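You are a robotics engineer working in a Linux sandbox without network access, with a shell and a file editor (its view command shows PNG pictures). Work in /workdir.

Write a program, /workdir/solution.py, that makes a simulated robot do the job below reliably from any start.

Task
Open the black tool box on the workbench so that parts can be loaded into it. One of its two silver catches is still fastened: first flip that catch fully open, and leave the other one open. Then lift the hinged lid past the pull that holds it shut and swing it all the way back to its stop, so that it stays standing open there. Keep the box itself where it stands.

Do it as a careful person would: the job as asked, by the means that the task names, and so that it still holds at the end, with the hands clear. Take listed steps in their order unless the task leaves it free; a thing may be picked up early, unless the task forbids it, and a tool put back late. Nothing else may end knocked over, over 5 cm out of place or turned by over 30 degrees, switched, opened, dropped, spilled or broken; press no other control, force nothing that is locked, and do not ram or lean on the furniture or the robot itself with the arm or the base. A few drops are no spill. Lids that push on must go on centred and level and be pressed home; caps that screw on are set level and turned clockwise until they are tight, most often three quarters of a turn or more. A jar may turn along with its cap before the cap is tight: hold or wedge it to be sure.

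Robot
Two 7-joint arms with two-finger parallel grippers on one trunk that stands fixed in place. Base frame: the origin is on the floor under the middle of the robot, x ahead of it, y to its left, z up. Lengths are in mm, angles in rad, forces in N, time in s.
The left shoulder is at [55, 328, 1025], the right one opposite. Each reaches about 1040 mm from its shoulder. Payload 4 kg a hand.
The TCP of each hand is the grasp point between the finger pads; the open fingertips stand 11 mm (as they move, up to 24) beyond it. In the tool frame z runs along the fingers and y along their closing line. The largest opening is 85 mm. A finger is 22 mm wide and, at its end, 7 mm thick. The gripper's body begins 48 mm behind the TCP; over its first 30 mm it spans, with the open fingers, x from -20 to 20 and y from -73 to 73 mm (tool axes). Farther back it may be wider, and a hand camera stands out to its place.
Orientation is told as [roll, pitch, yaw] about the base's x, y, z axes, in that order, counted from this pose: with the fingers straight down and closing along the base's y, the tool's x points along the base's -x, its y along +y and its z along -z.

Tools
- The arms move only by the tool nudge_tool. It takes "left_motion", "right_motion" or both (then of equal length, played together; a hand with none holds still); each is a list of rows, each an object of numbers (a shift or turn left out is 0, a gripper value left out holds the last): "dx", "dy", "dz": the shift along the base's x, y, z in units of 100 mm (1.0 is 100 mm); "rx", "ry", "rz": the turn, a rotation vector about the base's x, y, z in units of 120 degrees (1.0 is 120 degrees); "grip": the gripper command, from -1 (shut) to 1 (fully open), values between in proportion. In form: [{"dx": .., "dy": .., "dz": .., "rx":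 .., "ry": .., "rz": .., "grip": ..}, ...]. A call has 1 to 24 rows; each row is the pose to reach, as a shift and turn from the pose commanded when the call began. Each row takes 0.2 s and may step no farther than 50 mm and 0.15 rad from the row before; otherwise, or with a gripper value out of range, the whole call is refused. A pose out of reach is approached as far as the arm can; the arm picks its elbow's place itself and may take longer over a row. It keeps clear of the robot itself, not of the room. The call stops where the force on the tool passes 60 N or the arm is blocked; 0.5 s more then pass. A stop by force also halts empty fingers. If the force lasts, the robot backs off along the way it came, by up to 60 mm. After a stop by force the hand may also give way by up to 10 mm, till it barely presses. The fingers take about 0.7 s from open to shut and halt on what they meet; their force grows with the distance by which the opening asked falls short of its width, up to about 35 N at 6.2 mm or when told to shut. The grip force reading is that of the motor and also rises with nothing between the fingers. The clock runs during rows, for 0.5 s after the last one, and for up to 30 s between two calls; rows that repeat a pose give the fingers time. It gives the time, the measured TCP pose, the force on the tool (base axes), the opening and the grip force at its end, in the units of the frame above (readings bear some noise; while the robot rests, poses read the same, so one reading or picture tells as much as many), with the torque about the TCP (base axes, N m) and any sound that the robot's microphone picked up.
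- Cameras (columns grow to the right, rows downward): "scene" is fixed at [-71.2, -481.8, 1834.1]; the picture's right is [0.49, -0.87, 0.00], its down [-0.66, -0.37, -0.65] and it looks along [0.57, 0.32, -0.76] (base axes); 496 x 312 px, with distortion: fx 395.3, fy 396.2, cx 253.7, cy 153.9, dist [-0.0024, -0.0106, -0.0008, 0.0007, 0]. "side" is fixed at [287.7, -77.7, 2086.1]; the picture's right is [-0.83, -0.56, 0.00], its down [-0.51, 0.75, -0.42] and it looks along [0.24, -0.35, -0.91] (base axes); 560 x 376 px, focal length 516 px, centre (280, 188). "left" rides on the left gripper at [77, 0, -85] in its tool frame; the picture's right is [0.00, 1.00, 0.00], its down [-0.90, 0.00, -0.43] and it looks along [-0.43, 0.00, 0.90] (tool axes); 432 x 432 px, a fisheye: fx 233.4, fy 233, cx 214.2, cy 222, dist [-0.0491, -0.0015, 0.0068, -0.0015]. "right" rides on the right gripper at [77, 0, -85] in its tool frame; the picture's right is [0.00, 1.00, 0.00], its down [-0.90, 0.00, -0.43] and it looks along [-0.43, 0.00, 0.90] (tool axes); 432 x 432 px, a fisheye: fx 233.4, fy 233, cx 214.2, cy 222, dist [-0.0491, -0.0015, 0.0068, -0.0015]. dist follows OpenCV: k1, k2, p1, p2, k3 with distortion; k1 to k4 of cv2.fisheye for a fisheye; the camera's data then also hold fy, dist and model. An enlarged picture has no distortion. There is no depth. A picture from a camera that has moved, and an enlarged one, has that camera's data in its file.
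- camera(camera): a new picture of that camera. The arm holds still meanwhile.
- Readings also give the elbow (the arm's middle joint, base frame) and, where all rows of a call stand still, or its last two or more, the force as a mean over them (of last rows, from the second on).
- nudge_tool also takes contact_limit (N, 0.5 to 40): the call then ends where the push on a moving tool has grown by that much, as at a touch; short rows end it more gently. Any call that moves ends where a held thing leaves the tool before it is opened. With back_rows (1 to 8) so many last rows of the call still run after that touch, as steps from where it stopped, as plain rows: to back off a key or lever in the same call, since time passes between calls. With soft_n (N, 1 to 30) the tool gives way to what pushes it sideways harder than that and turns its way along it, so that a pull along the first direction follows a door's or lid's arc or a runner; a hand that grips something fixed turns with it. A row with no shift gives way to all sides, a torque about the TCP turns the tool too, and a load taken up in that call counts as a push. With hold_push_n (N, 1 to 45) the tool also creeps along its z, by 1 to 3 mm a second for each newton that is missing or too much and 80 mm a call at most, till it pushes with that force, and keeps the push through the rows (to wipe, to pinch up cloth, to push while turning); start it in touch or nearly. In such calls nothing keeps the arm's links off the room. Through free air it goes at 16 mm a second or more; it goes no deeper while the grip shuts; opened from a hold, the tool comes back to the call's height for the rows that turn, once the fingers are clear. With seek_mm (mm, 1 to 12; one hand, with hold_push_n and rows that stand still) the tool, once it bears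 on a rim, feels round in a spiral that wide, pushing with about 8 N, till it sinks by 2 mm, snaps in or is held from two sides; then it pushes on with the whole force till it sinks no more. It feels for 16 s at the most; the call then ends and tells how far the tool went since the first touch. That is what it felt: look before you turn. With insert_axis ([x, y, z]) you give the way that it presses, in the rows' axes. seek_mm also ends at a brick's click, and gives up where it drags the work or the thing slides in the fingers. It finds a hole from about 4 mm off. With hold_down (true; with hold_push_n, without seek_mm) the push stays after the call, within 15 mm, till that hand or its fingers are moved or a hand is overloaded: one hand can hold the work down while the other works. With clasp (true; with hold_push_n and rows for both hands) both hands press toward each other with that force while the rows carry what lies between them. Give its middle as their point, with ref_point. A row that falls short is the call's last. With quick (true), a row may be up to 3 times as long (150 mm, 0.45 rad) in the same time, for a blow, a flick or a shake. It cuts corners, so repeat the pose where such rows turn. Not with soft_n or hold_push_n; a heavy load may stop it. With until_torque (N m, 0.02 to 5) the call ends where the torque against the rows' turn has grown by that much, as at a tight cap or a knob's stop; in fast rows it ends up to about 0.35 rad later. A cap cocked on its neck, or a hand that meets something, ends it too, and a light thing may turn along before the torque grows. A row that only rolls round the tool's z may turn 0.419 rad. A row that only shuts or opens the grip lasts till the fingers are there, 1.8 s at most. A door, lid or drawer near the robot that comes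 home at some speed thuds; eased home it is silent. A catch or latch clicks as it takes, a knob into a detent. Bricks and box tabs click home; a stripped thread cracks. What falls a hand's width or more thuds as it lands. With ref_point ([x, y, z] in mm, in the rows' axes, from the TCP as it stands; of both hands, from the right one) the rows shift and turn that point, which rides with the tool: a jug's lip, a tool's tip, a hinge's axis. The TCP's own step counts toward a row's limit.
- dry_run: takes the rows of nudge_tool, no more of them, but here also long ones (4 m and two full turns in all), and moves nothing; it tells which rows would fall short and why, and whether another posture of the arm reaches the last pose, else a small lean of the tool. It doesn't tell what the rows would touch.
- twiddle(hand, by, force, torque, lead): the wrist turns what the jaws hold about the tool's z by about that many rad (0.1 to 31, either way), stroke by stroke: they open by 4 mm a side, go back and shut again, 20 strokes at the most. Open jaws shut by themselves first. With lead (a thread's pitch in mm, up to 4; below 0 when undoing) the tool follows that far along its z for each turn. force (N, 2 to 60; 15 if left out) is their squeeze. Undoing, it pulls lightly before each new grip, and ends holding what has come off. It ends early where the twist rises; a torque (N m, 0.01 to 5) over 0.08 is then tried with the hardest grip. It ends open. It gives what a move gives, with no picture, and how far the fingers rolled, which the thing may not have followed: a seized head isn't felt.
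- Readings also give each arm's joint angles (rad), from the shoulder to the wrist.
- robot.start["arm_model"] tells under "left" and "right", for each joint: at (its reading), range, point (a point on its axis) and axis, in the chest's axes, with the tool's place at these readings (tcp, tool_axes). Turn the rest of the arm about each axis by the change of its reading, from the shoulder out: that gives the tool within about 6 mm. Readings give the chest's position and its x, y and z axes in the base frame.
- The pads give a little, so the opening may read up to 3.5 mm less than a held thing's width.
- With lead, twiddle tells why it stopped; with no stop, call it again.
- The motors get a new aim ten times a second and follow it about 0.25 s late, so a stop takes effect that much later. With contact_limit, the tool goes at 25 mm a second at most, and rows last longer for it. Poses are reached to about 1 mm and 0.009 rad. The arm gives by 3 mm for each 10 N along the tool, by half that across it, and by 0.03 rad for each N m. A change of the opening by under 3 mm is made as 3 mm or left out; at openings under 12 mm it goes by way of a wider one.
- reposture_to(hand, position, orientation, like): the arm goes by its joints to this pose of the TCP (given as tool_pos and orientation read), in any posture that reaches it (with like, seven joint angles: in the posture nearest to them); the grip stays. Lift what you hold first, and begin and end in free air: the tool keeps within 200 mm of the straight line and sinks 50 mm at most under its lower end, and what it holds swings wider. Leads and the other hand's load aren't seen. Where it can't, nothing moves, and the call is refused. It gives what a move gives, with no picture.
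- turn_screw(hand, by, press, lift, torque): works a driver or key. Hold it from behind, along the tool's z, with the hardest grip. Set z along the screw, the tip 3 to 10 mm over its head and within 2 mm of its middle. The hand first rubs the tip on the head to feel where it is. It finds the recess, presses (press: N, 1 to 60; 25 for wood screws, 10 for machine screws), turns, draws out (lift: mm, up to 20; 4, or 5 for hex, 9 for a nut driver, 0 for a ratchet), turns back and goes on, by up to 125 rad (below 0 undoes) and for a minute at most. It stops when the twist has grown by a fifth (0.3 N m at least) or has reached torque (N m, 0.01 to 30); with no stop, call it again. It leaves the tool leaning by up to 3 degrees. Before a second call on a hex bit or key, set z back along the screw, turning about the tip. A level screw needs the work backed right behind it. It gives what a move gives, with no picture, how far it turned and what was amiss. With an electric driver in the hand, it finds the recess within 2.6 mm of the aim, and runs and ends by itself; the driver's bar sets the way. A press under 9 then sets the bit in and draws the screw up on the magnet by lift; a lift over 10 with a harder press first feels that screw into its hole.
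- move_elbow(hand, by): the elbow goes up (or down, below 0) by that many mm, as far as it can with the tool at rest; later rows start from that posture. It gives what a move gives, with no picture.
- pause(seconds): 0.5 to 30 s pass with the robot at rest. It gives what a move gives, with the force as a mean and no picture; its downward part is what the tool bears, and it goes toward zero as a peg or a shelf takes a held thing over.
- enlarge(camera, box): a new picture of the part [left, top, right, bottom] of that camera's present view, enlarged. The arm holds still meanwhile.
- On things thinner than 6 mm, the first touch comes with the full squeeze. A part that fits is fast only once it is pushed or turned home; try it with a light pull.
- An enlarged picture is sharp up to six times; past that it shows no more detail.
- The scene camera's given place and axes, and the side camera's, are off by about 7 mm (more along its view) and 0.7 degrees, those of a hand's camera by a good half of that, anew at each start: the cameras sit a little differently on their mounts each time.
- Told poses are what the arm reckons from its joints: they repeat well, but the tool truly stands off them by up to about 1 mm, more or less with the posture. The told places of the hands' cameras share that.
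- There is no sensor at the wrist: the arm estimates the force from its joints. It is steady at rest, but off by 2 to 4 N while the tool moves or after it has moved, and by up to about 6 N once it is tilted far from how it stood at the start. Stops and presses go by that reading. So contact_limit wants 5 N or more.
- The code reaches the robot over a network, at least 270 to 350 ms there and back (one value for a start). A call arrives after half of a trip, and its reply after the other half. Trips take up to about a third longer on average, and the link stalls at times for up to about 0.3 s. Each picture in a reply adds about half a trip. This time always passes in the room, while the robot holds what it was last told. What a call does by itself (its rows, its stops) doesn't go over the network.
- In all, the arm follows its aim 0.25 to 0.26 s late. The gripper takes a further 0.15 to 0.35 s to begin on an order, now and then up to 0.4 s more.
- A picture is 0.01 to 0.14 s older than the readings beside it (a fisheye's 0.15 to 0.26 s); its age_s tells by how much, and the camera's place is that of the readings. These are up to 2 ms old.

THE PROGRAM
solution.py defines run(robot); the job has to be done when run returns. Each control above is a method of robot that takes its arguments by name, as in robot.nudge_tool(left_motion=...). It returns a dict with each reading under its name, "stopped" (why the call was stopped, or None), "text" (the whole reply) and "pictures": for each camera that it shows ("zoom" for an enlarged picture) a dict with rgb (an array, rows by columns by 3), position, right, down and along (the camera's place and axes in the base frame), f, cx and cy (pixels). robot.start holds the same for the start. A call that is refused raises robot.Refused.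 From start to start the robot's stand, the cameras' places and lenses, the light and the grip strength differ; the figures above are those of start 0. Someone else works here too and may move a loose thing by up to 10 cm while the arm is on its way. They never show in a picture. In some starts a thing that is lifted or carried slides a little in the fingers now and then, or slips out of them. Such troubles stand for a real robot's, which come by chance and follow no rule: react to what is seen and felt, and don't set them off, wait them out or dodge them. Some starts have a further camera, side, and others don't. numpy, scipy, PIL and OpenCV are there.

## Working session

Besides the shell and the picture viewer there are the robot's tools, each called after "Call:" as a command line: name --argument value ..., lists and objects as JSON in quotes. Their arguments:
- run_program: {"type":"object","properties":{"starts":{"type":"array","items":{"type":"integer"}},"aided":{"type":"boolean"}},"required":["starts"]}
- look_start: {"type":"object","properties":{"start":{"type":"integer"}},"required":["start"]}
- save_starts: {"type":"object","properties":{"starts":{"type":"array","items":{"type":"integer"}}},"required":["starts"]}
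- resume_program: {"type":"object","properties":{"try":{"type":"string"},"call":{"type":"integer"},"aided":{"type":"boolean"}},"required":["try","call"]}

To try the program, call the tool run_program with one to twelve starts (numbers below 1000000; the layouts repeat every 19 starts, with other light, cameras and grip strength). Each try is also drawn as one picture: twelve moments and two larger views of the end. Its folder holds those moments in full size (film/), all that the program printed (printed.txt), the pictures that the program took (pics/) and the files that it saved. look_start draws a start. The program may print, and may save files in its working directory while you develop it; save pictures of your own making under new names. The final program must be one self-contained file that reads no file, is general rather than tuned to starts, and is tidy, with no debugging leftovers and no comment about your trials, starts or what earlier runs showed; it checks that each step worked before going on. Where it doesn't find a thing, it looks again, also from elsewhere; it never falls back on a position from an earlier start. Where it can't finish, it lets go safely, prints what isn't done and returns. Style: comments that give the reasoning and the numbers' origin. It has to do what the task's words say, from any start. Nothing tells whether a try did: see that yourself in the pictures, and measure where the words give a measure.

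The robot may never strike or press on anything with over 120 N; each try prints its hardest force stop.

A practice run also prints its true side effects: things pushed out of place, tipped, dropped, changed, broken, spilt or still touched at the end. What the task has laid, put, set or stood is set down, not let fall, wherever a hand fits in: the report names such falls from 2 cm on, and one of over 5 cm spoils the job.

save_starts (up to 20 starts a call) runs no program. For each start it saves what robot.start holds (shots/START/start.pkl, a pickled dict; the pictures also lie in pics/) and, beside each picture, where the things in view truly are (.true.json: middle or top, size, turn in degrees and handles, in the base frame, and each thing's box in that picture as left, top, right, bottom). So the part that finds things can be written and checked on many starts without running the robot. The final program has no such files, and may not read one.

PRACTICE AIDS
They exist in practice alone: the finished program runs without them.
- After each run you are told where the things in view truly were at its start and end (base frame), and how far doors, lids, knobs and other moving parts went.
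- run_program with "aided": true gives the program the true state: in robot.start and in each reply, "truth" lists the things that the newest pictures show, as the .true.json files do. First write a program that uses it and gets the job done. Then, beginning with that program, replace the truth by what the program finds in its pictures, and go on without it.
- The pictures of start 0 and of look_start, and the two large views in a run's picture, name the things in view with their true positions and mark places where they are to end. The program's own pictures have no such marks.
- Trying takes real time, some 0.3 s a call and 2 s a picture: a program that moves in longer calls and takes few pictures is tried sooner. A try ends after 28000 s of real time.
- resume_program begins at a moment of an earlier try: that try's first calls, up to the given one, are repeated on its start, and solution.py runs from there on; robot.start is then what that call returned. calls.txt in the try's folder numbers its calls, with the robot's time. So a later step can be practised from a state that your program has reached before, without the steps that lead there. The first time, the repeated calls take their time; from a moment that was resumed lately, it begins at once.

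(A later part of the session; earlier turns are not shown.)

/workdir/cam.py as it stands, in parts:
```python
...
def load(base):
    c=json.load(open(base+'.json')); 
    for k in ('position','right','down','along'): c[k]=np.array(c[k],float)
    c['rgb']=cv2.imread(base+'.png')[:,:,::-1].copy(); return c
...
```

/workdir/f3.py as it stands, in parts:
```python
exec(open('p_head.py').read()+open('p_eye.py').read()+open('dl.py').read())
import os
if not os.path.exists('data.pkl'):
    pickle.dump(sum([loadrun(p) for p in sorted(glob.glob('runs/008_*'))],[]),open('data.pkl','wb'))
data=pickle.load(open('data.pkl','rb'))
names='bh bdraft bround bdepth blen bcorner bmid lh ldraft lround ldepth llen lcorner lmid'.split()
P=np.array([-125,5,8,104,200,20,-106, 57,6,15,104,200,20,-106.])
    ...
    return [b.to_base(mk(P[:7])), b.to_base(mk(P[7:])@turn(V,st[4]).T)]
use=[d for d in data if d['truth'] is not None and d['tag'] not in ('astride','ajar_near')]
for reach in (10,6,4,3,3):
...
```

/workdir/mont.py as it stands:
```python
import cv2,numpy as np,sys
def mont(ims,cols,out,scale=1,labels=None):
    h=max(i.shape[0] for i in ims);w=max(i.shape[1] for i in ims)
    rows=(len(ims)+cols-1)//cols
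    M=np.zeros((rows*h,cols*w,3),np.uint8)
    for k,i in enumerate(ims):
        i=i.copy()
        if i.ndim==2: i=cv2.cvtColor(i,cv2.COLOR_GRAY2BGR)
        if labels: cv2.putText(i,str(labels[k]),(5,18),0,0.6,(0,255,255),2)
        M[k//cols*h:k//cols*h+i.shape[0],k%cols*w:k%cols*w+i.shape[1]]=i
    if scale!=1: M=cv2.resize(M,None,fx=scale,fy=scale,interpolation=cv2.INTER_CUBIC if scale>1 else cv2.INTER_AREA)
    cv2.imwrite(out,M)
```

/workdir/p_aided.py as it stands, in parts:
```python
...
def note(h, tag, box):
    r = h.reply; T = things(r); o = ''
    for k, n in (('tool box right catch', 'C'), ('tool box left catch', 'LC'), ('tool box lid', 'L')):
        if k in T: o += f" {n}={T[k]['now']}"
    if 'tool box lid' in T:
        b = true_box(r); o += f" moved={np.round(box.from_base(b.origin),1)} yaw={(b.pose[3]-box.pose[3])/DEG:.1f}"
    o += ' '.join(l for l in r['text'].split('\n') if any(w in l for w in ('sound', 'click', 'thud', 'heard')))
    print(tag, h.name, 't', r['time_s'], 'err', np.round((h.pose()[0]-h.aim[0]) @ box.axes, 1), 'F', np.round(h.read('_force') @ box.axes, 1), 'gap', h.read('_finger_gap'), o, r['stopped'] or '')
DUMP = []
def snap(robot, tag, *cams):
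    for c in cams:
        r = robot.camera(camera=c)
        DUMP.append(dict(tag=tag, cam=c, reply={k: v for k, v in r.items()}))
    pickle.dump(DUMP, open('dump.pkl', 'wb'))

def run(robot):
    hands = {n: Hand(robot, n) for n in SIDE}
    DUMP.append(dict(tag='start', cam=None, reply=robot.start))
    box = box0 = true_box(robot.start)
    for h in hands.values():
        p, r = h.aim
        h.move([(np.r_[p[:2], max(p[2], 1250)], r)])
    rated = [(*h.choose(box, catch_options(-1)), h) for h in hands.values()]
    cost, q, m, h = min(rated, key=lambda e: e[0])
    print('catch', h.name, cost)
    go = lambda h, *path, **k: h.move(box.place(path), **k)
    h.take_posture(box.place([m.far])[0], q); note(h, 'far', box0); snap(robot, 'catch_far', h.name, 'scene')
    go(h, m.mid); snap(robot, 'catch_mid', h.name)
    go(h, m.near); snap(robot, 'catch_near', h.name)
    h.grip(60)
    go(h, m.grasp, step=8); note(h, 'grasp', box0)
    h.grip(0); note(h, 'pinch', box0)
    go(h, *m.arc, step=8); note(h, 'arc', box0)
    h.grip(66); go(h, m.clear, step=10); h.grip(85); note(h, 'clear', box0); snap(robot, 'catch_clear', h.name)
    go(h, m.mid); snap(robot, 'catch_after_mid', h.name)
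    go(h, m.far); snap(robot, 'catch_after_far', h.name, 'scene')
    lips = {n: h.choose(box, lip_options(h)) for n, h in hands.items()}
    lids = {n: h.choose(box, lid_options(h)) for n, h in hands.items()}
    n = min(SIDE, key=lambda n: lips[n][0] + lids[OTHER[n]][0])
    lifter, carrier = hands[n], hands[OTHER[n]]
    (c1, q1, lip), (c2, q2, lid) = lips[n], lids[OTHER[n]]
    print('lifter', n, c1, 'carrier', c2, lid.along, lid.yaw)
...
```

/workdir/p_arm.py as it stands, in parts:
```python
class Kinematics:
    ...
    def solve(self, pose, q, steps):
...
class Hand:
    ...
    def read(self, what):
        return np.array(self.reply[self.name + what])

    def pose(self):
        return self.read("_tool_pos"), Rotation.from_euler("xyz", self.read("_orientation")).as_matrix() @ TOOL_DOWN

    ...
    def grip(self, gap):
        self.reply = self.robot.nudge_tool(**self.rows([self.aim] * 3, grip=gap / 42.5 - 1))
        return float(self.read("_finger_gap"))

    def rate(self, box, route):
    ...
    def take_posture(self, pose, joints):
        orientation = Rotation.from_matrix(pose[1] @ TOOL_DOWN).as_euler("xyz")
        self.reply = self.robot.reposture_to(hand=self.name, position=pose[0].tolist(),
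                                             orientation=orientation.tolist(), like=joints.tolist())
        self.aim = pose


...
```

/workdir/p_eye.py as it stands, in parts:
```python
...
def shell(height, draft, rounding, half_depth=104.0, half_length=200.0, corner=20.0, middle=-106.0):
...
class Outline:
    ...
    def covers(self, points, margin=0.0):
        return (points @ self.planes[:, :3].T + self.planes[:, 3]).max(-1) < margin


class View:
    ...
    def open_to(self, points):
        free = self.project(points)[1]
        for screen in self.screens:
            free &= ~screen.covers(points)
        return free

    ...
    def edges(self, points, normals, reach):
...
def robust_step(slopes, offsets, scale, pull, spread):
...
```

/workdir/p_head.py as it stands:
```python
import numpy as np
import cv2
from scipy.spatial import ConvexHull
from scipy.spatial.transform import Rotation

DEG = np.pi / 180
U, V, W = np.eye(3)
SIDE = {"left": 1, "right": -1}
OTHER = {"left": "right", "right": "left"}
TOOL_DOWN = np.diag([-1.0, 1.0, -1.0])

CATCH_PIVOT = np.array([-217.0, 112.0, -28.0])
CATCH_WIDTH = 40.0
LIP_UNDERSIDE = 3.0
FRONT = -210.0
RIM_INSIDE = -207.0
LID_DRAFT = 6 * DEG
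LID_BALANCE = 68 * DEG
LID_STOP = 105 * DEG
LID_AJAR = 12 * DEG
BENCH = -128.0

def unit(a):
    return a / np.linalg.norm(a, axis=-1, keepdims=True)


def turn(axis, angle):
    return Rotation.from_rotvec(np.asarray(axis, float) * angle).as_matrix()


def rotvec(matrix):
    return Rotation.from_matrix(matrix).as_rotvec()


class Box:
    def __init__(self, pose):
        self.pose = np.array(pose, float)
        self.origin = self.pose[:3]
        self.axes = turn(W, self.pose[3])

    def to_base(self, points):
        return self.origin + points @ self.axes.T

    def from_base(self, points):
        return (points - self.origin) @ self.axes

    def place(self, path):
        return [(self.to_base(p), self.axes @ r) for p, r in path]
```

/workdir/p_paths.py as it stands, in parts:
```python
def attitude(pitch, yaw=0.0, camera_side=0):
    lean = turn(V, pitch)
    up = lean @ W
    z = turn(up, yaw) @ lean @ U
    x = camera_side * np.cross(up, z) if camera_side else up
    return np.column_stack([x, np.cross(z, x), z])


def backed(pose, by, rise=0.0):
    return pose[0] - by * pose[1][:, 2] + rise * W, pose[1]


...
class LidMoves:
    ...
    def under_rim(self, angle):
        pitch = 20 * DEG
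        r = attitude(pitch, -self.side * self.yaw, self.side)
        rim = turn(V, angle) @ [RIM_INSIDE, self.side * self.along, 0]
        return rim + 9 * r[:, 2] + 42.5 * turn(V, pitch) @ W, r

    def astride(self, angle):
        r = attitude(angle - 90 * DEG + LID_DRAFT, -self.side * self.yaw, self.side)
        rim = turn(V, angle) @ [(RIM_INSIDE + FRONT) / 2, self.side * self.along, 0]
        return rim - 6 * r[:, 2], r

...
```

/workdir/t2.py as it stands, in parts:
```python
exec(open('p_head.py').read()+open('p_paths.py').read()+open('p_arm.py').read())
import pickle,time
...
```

View /workdir/v/a.png

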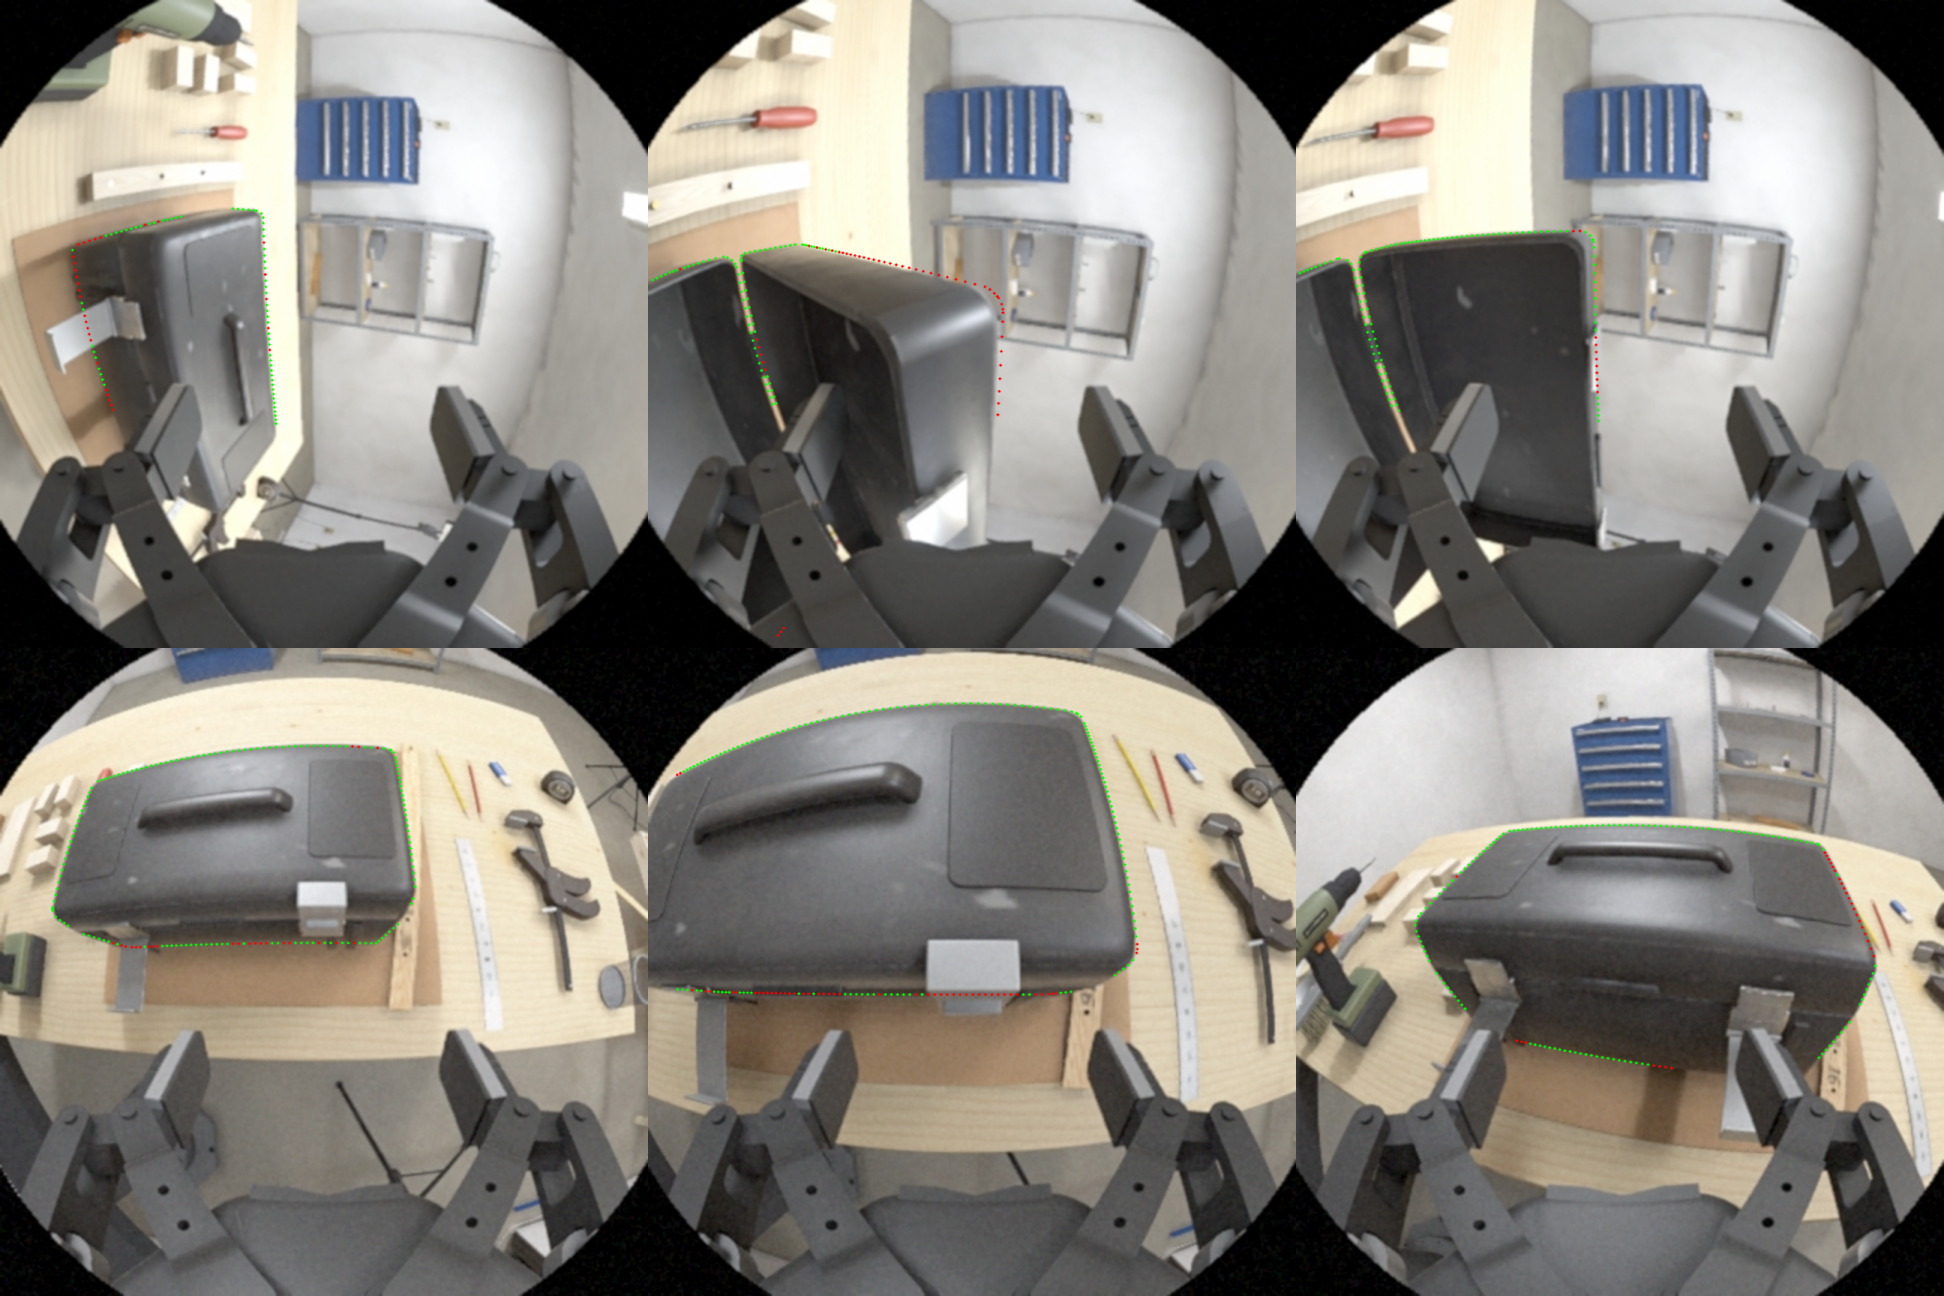

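```bash
cd /workdir && cat > p_fit.py <<'E'


def box_edges(view, state):
    box = Box(state[:4])
    body, lid = (Outline(box.to_base(solid), view.eye) for solid in (BODY, LID @ turn(V, state[4]).T))
    points, normals, on_lid = [], [], []
    for line, other in ((body, lid), (lid, body)):
        seen = view.open_to(line.points) & ~other.covers(line.points, 2)
        points.append(line.points[seen])
        normals.append(line.normals[seen])
        on_lid.append(np.full(seen.sum(), line is lid))
    return np.vstack(points), np.vstack(normals), np.concatenate(on_lid)


def fit_box(view, guess, spread, reaches=(12, 8, 5, 3, 2)):
    state = np.array(guess, float)
    for reach in reaches:
        points, normals, on_lid = box_edges(view, state)
        if len(points) < 20:
            return state, 0.0, spread
        offsets, pixel = view.edges(points, normals, reach)
        moment = np.cross(points - state[:3], normals)
        hinge = turn(W, state[3]) @ V
        slopes = np.column_stack([normals, moment[:, 2], on_lid * (moment @ hinge)]) / pixel[:, None]
        step, doubt = robust_step(slopes, offsets, reach / 2.5, guess - state, spread)
        state += step
    return state, np.mean(np.abs(offsets - slopes @ step) < 1.5), doubt
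E
cat > f4.py <<'E'
exec(open('p_head.py').read()+open('p_eye.py').read()+open('p_fit.py').read()+open('dl.py').read())
data=pickle.load(open('data.pkl','rb'))
names='bh bdraft bround bdepth blen bcorner bmid lh ldraft lround ldepth llen lcorner lmid'.split()
P=np.array([-125,5,5,103.4,200,16,-106.8, 57,5,12,103.3,199.5,15,-106.7])
def solids(P,st):
    b=Box(st[:4]); mk=lambda p: shell(p[0],p[1]*DEG,*p[2:])
    return [b.to_base(mk(P[:7])), b.to_base(mk(P[7:])@turn(V,st[4]).T)]
use=[d for d in data if d['truth'] is not None and d['tag'] not in ('astride','ajar_near')]
for d in use: d['st']=d['truth'].copy()
for reach in (6,4,3,3,2,2):
    N=np.diag(1/np.r_[.01,np.full(13,5.)]**2); g=np.zeros(14); shares=[]; keep=[]
    for d in use:
        v=d['view']; st=d['st']; S=solids(P,st); L=[Outline(s,v.eye) for s in S]
        dS=[solids(P+e*.2,st) for e in np.eye(len(P))]; J=[];O=[];K=[]
        for k in (0,1):
            ok=v.open_to(L[k].points)&~L[1-k].covers(L[k].points,2)
            p,n=L[k].points[ok],L[k].normals[ok]
            if not len(p): continue
            off,px=v.edges(p,n,reach); h0=(n@S[k].T).max(1); m=np.cross(p-st[:3],n)
            J.append(np.stack([((n@s[k].T).max(1)-h0)/.2/px for s in dS],1)); O.append(off)
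            K.append(np.column_stack([n,m[:,2],k*(m@turn(W,st[3])@V)])/px[:,None])
        J,K,O=np.vstack(J),np.vstack(K),np.concatenate(O); shares.append(np.mean(np.abs(O)<1)); f=np.isfinite(O); J,K,O=J[f],K[f],O[f]
        w=1/(1+(O/(reach/2.5))**2)**2/2
        sp=np.array([1,1,1,.3*DEG,.2*DEG if st[4]>.01 else 1e-5])
        A=K.T@(w[:,None]*K)+np.diag(sp**-2); B=K.T@(w[:,None]*J); a=K.T@(w*O)+(d['truth']-st)/sp**2
        N+=J.T@(w[:,None]*J)-B.T@np.linalg.solve(A,B); g+=J.T@(w*O)-B.T@np.linalg.solve(A,a); keep.append((A,B,a))
    step=np.linalg.solve(N,g); P+=step
    for d,(A,B,a) in zip(use,keep): d['st']=d['st']+np.linalg.solve(A,a-B@step)
    print(reach,round(np.mean(shares),2),P)
print(np.sqrt(np.diag(np.linalg.inv(N))))
BODY,LID=[shell(p[0],p[1]*DEG,*p[2:]) for p in (P[:7],P[7:])]
rng=np.random.default_rng(0)
for d in use:
    t=d['truth']; sp=np.array([15,15,15,4*DEG,6*DEG if t[4]>.01 else 1e-5])
    s,sh,db=fit_box(d['view'],t+rng.normal(0,1,5)*sp/4,sp)
    print(d['run'][-1],d['hand'][0],d['tag'].ljust(16),(s-t)[:3]@turn(W,t[3]),(s-t)[3:]/DEG,'share %.2f'%sh,db[:3],db[3:]/DEG)
E
python3 f4.py
```

```text
6 0.49 [-125.      5.74   -4.89  103.31  199.66   15.8  -107.34   56.92    5.09   12.82  103.5   199.11   15.44 -107.01]
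4 0.63 [-125.      5.96   -4.8   103.14  199.17   16.22 -107.23   56.35    5.18   11.74  103.59  199.11   15.21 -106.9 ]
3 0.69 [-125.      6.12   -4.74  103.05  199.3    16.5  -107.18   56.      5.28   10.88  103.63  199.17   15.03 -106.76]
3 0.7 [-125.      6.29   -4.67  103.13  199.43   17.06 -107.27   55.75    5.31   10.37  103.65  199.19   14.9  -106.71]
2 0.71 [-125.      6.38   -4.73  103.06  199.67   17.17 -107.25   55.53    5.24    9.87  103.68  199.27   14.63 -106.46]
2 0.7 [-125.      6.52   -4.92  103.08  199.77   17.24 -107.25   55.43    5.22    9.61  103.71  199.29   14.62 -106.41]
[0.01 1.54 3.95 0.21 0.25 0.94 0.19 0.36 0.34 1.13 0.21 0.2  0.78 0.21]
0 l lip_far          [ 1.8   4.84 -1.28] [-0.1 -0. ] share 0.91 [0.92 0.86 0.75] [0.35 0.  ]
0 l lip_mid          [ 2.22  3.08 -3.06] [-0.59 -0.  ] share 0.89 [0.81 0.71 0.43] [0.37 0.  ]
0 l lip_near         [ 0.55  3.5  -2.96] [-0.28 -0.  ] share 0.57 [0.99 1.87 0.46] [0.69 0.  ]
0 l taken            [ 4.45  3.65 -5.31] [-0.34  2.99] share 0.61 [1.33 1.15 1.36] [0.41 0.79]
0 l balance          [ 3.46  2.9  -2.32] [0.5  0.14] share 0.75 [1.01 0.85 1.  ] [0.32 0.74]
0 l end              [ 4.96  4.79 -4.21] [-0.32  0.64] share 0.87 [1.1  0.71 0.86] [0.3  0.98]
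0 r catch_far        [ 0.36 -0.35 -1.6 ] [0.28 0.  ] share 0.90 [0.64 0.63 0.69] [0.23 0.  ]
0 r catch_mid        [-0.29 -0.41 -1.95] [0.33 0.  ] share 0.82 [0.56 0.47 0.53] [0.18 0.  ]
0 r catch_near       [-2.22  0.88  0.17] [0.3 0. ] share 0.97 [0.98 0.77 0.76] [0.22 0.  ]
0 r catch_clear      [ 0.49  0.99 -3.13] [0.32 0.  ] share 0.68 [0.56 0.56 0.45] [0.28 0.  ]
0 r catch_after_mid  [ 1.21  0.36 -2.99] [ 0.3 -0. ] share 0.79 [0.6  0.48 0.54] [0.18 0.  ]
0 r catch_after_far  [ 0.66  0.24 -1.57] [ 0.2 -0. ] share 0.89 [0.59 0.6  0.65] [0.21 0.  ]
0 r lid_far          [-0.86  0.77 -0.86] [0.42 0.  ] share 0.79 [1.24 0.91 0.89] [0.37 0.  ]
0 r lid_near_shut    [-4.33  0.72  0.84] [-2.49 -0.  ] share 0.60 [0.87 0.8  0.58] [0.28 0.  ]
0 r ajar             [-1.52  0.54 -1.29] [-0.03 -0.19] share 0.83 [1.24 0.82 1.29] [0.38 0.72]
0 r taken            [ 3.09 -2.49  4.5 ] [-0.1   3.16] share 0.34 [ 1.48 15.   10.53] [0.88 4.26]
0 r balance          [ 0.68 -2.37  0.27] [-0.01 -0.43] share 0.83 [ 3.18 15.    7.07] [0.19 4.91]
0 r end              [ 3.41  0.05 -7.58] [-0.02 -1.63] share 0.82 [0.4  0.39 0.5 ] [0.18 1.31]
1 l lid_far          [-0.28  0.3  -2.19] [0.09 0.  ] share 0.87 [1.55 1.52 1.46] [0.48 0.  ]
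1 l lid_near_shut    [ 2.03  1.53 -4.46] [ 2.48 -0.  ] share 0.66 [0.99 1.32 0.78] [0.49 0.  ]
1 l ajar             [ 1.43 -0.35 -5.03] [0.11 0.69] share 0.87 [2.39 1.92 4.57] [0.44 5.57]
1 l taken            [-0.93  0.2  13.66] [ 0.51 -0.37] share 0.52 [1.73 1.65 3.21] [0.45 1.11]
1 l balance          [-0.29 -0.66 -1.38] [-0.28 -0.6 ] share 0.88 [1.45 1.11 1.13] [0.54 0.6 ]
1 l end              [ 4.59 -1.16 -9.53] [-0.07  1.15] share 0.94 [1.15 1.01 1.24] [0.45 2.43]
1 r catch_far        [1.13 1.32 0.37] [ 0.58 -0.  ] share 0.85 [0.57 0.7  0.62] [0.23 0.  ]
1 r catch_mid        [ 1.69  1.25 -0.74] [ 0.54 -0.  ] share 0.80 [0.59 0.62 0.49] [0.21 0.  ]
1 r catch_near       [ 0.79  0.43 -0.65] [ 0.07 -0.  ] share 0.89 [0.54 0.35 0.49] [0.15 0.  ]
1 r catch_clear      [ 1.15  0.17 -0.42] [0.68 0.  ] share 0.84 [0.58 0.51 0.44] [0.25 0.  ]
1 r catch_after_mid  [ 1.71  0.65 -0.69] [0.39 0.  ] share 0.84 [0.71 0.58 0.53] [0.22 0.  ]
1 r catch_after_far  [0.34 1.78 0.25] [0.66 0.  ] share 0.82 [0.62 0.67 0.62] [0.23 0.  ]
1 r lip_far          [0.95 0.89 2.21] [ 0.36 -0.  ] share 0.89 [0.66 0.99 0.62] [0.37 0.  ]
1 r lip_mid          [ 0.35 -0.43  1.52] [ 0.46 -0.  ] share 0.95 [0.5  0.58 0.37] [0.3 0. ]
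1 r lip_near         [-0.35 -0.44  0.63] [0.11 0.  ] share 0.73 [0.71 0.52 0.3 ] [0.34 0.  ]
1 r taken            [1.25 0.7  2.53] [ 0.26 -0.56] share 0.71 [0.77 1.28 1.24] [0.36 0.64]
1 r balance          [2.57 1.44 0.09] [0.58 1.01] share 0.77 [0.66 0.93 0.73] [0.29 0.62]
1 r end              [2.5  1.51 1.29] [0.46 0.29] share 0.88 [0.85 0.94 0.86] [0.25 1.06]
2 l lid_far          [-3.29  1.24 -2.  ] [-0.54 -0.  ] share 0.88 [1.39 1.59 1.39] [0.49 0.  ]
2 l lid_near_shut    [-3.54  2.49  5.79] [ 1.67 -0.  ] share 0.59 [1.07 1.46 0.84] [0.53 0.  ]
2 l ajar             [-2.66  1.19 -2.17] [-0.59 -1.79] share 0.89 [2.44 1.99 4.75] [0.45 5.58]
2 l taken            [ 8.51  0.21 -6.26] [1.29 1.29] share 0.63 [1.39 1.45 1.7 ] [0.42 0.5 ]
2 l balance          [-1.56  1.87  1.24] [-0.49 -1.09] share 0.88 [1.38 1.01 1.16] [0.49 0.64]
2 l end              [  4.77   1.24 -11.67] [-0.55  1.23] share 0.91 [1.22 1.08 1.39] [0.44 2.77]
2 r catch_far        [ 0.76 -1.42  2.45] [-0.19 -0.  ] share 0.91 [0.57 0.69 0.6 ] [0.24 0.  ]
2 r catch_mid        [ 0.94 -1.18  1.72] [-0.2  0. ] share 0.85 [0.52 0.48 0.44] [0.19 0.  ]
2 r catch_near       [ 4.29 -3.1  -1.19] [-0.4 -0. ] share 0.71 [0.7  0.45 0.47] [0.19 0.  ]
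2 r catch_clear      [-0.05 -3.76  3.38] [-0.19 -0.  ] share 0.69 [0.63 0.59 0.52] [0.29 0.  ]
2 r catch_after_mid  [-0.08 -1.53  1.53] [-0.24 -0.  ] share 0.82 [0.5  0.48 0.43] [0.19 0.  ]
2 r catch_after_far  [ 0.09 -2.33  2.2 ] [-0.3 -0. ] share 0.84 [0.63 0.74 0.6 ] [0.26 0.  ]
2 r lip_far          [ 0.33 -1.92  3.81] [-0.54  0.  ] share 0.90 [0.64 0.96 0.62] [0.35 0.  ]
2 r lip_mid          [-0.58 -3.41  2.18] [-0.63 -0.  ] share 0.94 [0.48 0.53 0.38] [0.27 0.  ]
2 r lip_near         [-1.66 -0.58  1.91] [-1.72  0.  ] share 0.81 [0.71 0.54 0.3 ] [0.32 0.  ]
2 r taken            [ 0.89 -1.37  3.25] [-0.44  0.23] share 0.81 [0.73 1.15 1.19] [0.32 0.66]
2 r balance          [ 2.02 -1.24  1.81] [-0.33  0.99] share 0.74 [0.64 1.   0.73] [0.29 0.61]
2 r end              [ 2.08 -0.38  1.97] [-0.38  0.07] share 0.87 [0.72 0.86 0.75] [0.26 0.96]
```

```bash
cd /workdir && python3 - <<'E'
s=open('p_aided.py').read()
s=s.replace("DUMP.append(dict(tag=tag, cam=c, reply={k: v for k, v in r.items()}))","DUMP.append(dict(tag=tag, cam=c, reply={k: v for k, v in r.items()}, pose=HANDS[c].pose() if c in HANDS else None, aim=HANDS[c].aim if c in HANDS else None))")
s=s.replace("DUMP = []","DUMP = []\nHANDS = {}")
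s=s.replace("    DUMP.append(dict(tag='start'","    HANDS.update(hands)\n    DUMP.append(dict(tag='start'")
s=s.replace("""    h.take_posture(box.place([m.far])[0], q); note(h, 'far', box0); snap""","""    snap(robot, 'raised', 'scene', 'left', 'right')
    survey = backed((np.array([FRONT, 0, 40.0]), attitude(50 * DEG)), 260)
    c, qs = h.rate(box, [survey, m.far]); print('survey', c)
    h.take_posture(box.place([survey])[0], qs); snap(robot, 'survey', h.name)
    h.take_posture(box.place([m.far])[0], q); note(h, 'far', box0); snap""")
s=s.replace("    go(h, *m.arc, step=8); note(h, 'arc', box0)","""    for a, b in ((0, 6), (6, 13), (13, 20), (20, 27), (27, 31), (31, 33), (33, 35), (35, 37)):
        go(h, *m.arc[a:b], step=8); note(h, 'arc %.0f' % (b * 91 / 37), box0)""")
s=s.replace("h.grip(66); go(h, m.clear","h.grip(66); note(h, 'let go', box0); go(h, m.clear")
open('p_aided.py','w').write(s)
s=open('p_paths.py').read()
s=s.replace("[(RIM_INSIDE + FRONT) / 2, self.side","[RIM_INSIDE, self.side")
open('p_paths.py','w').write(s)
E
cat p_head.py p_paths.py p_arm.py p_aided.py > solution.py
```

```text
(no output)
```

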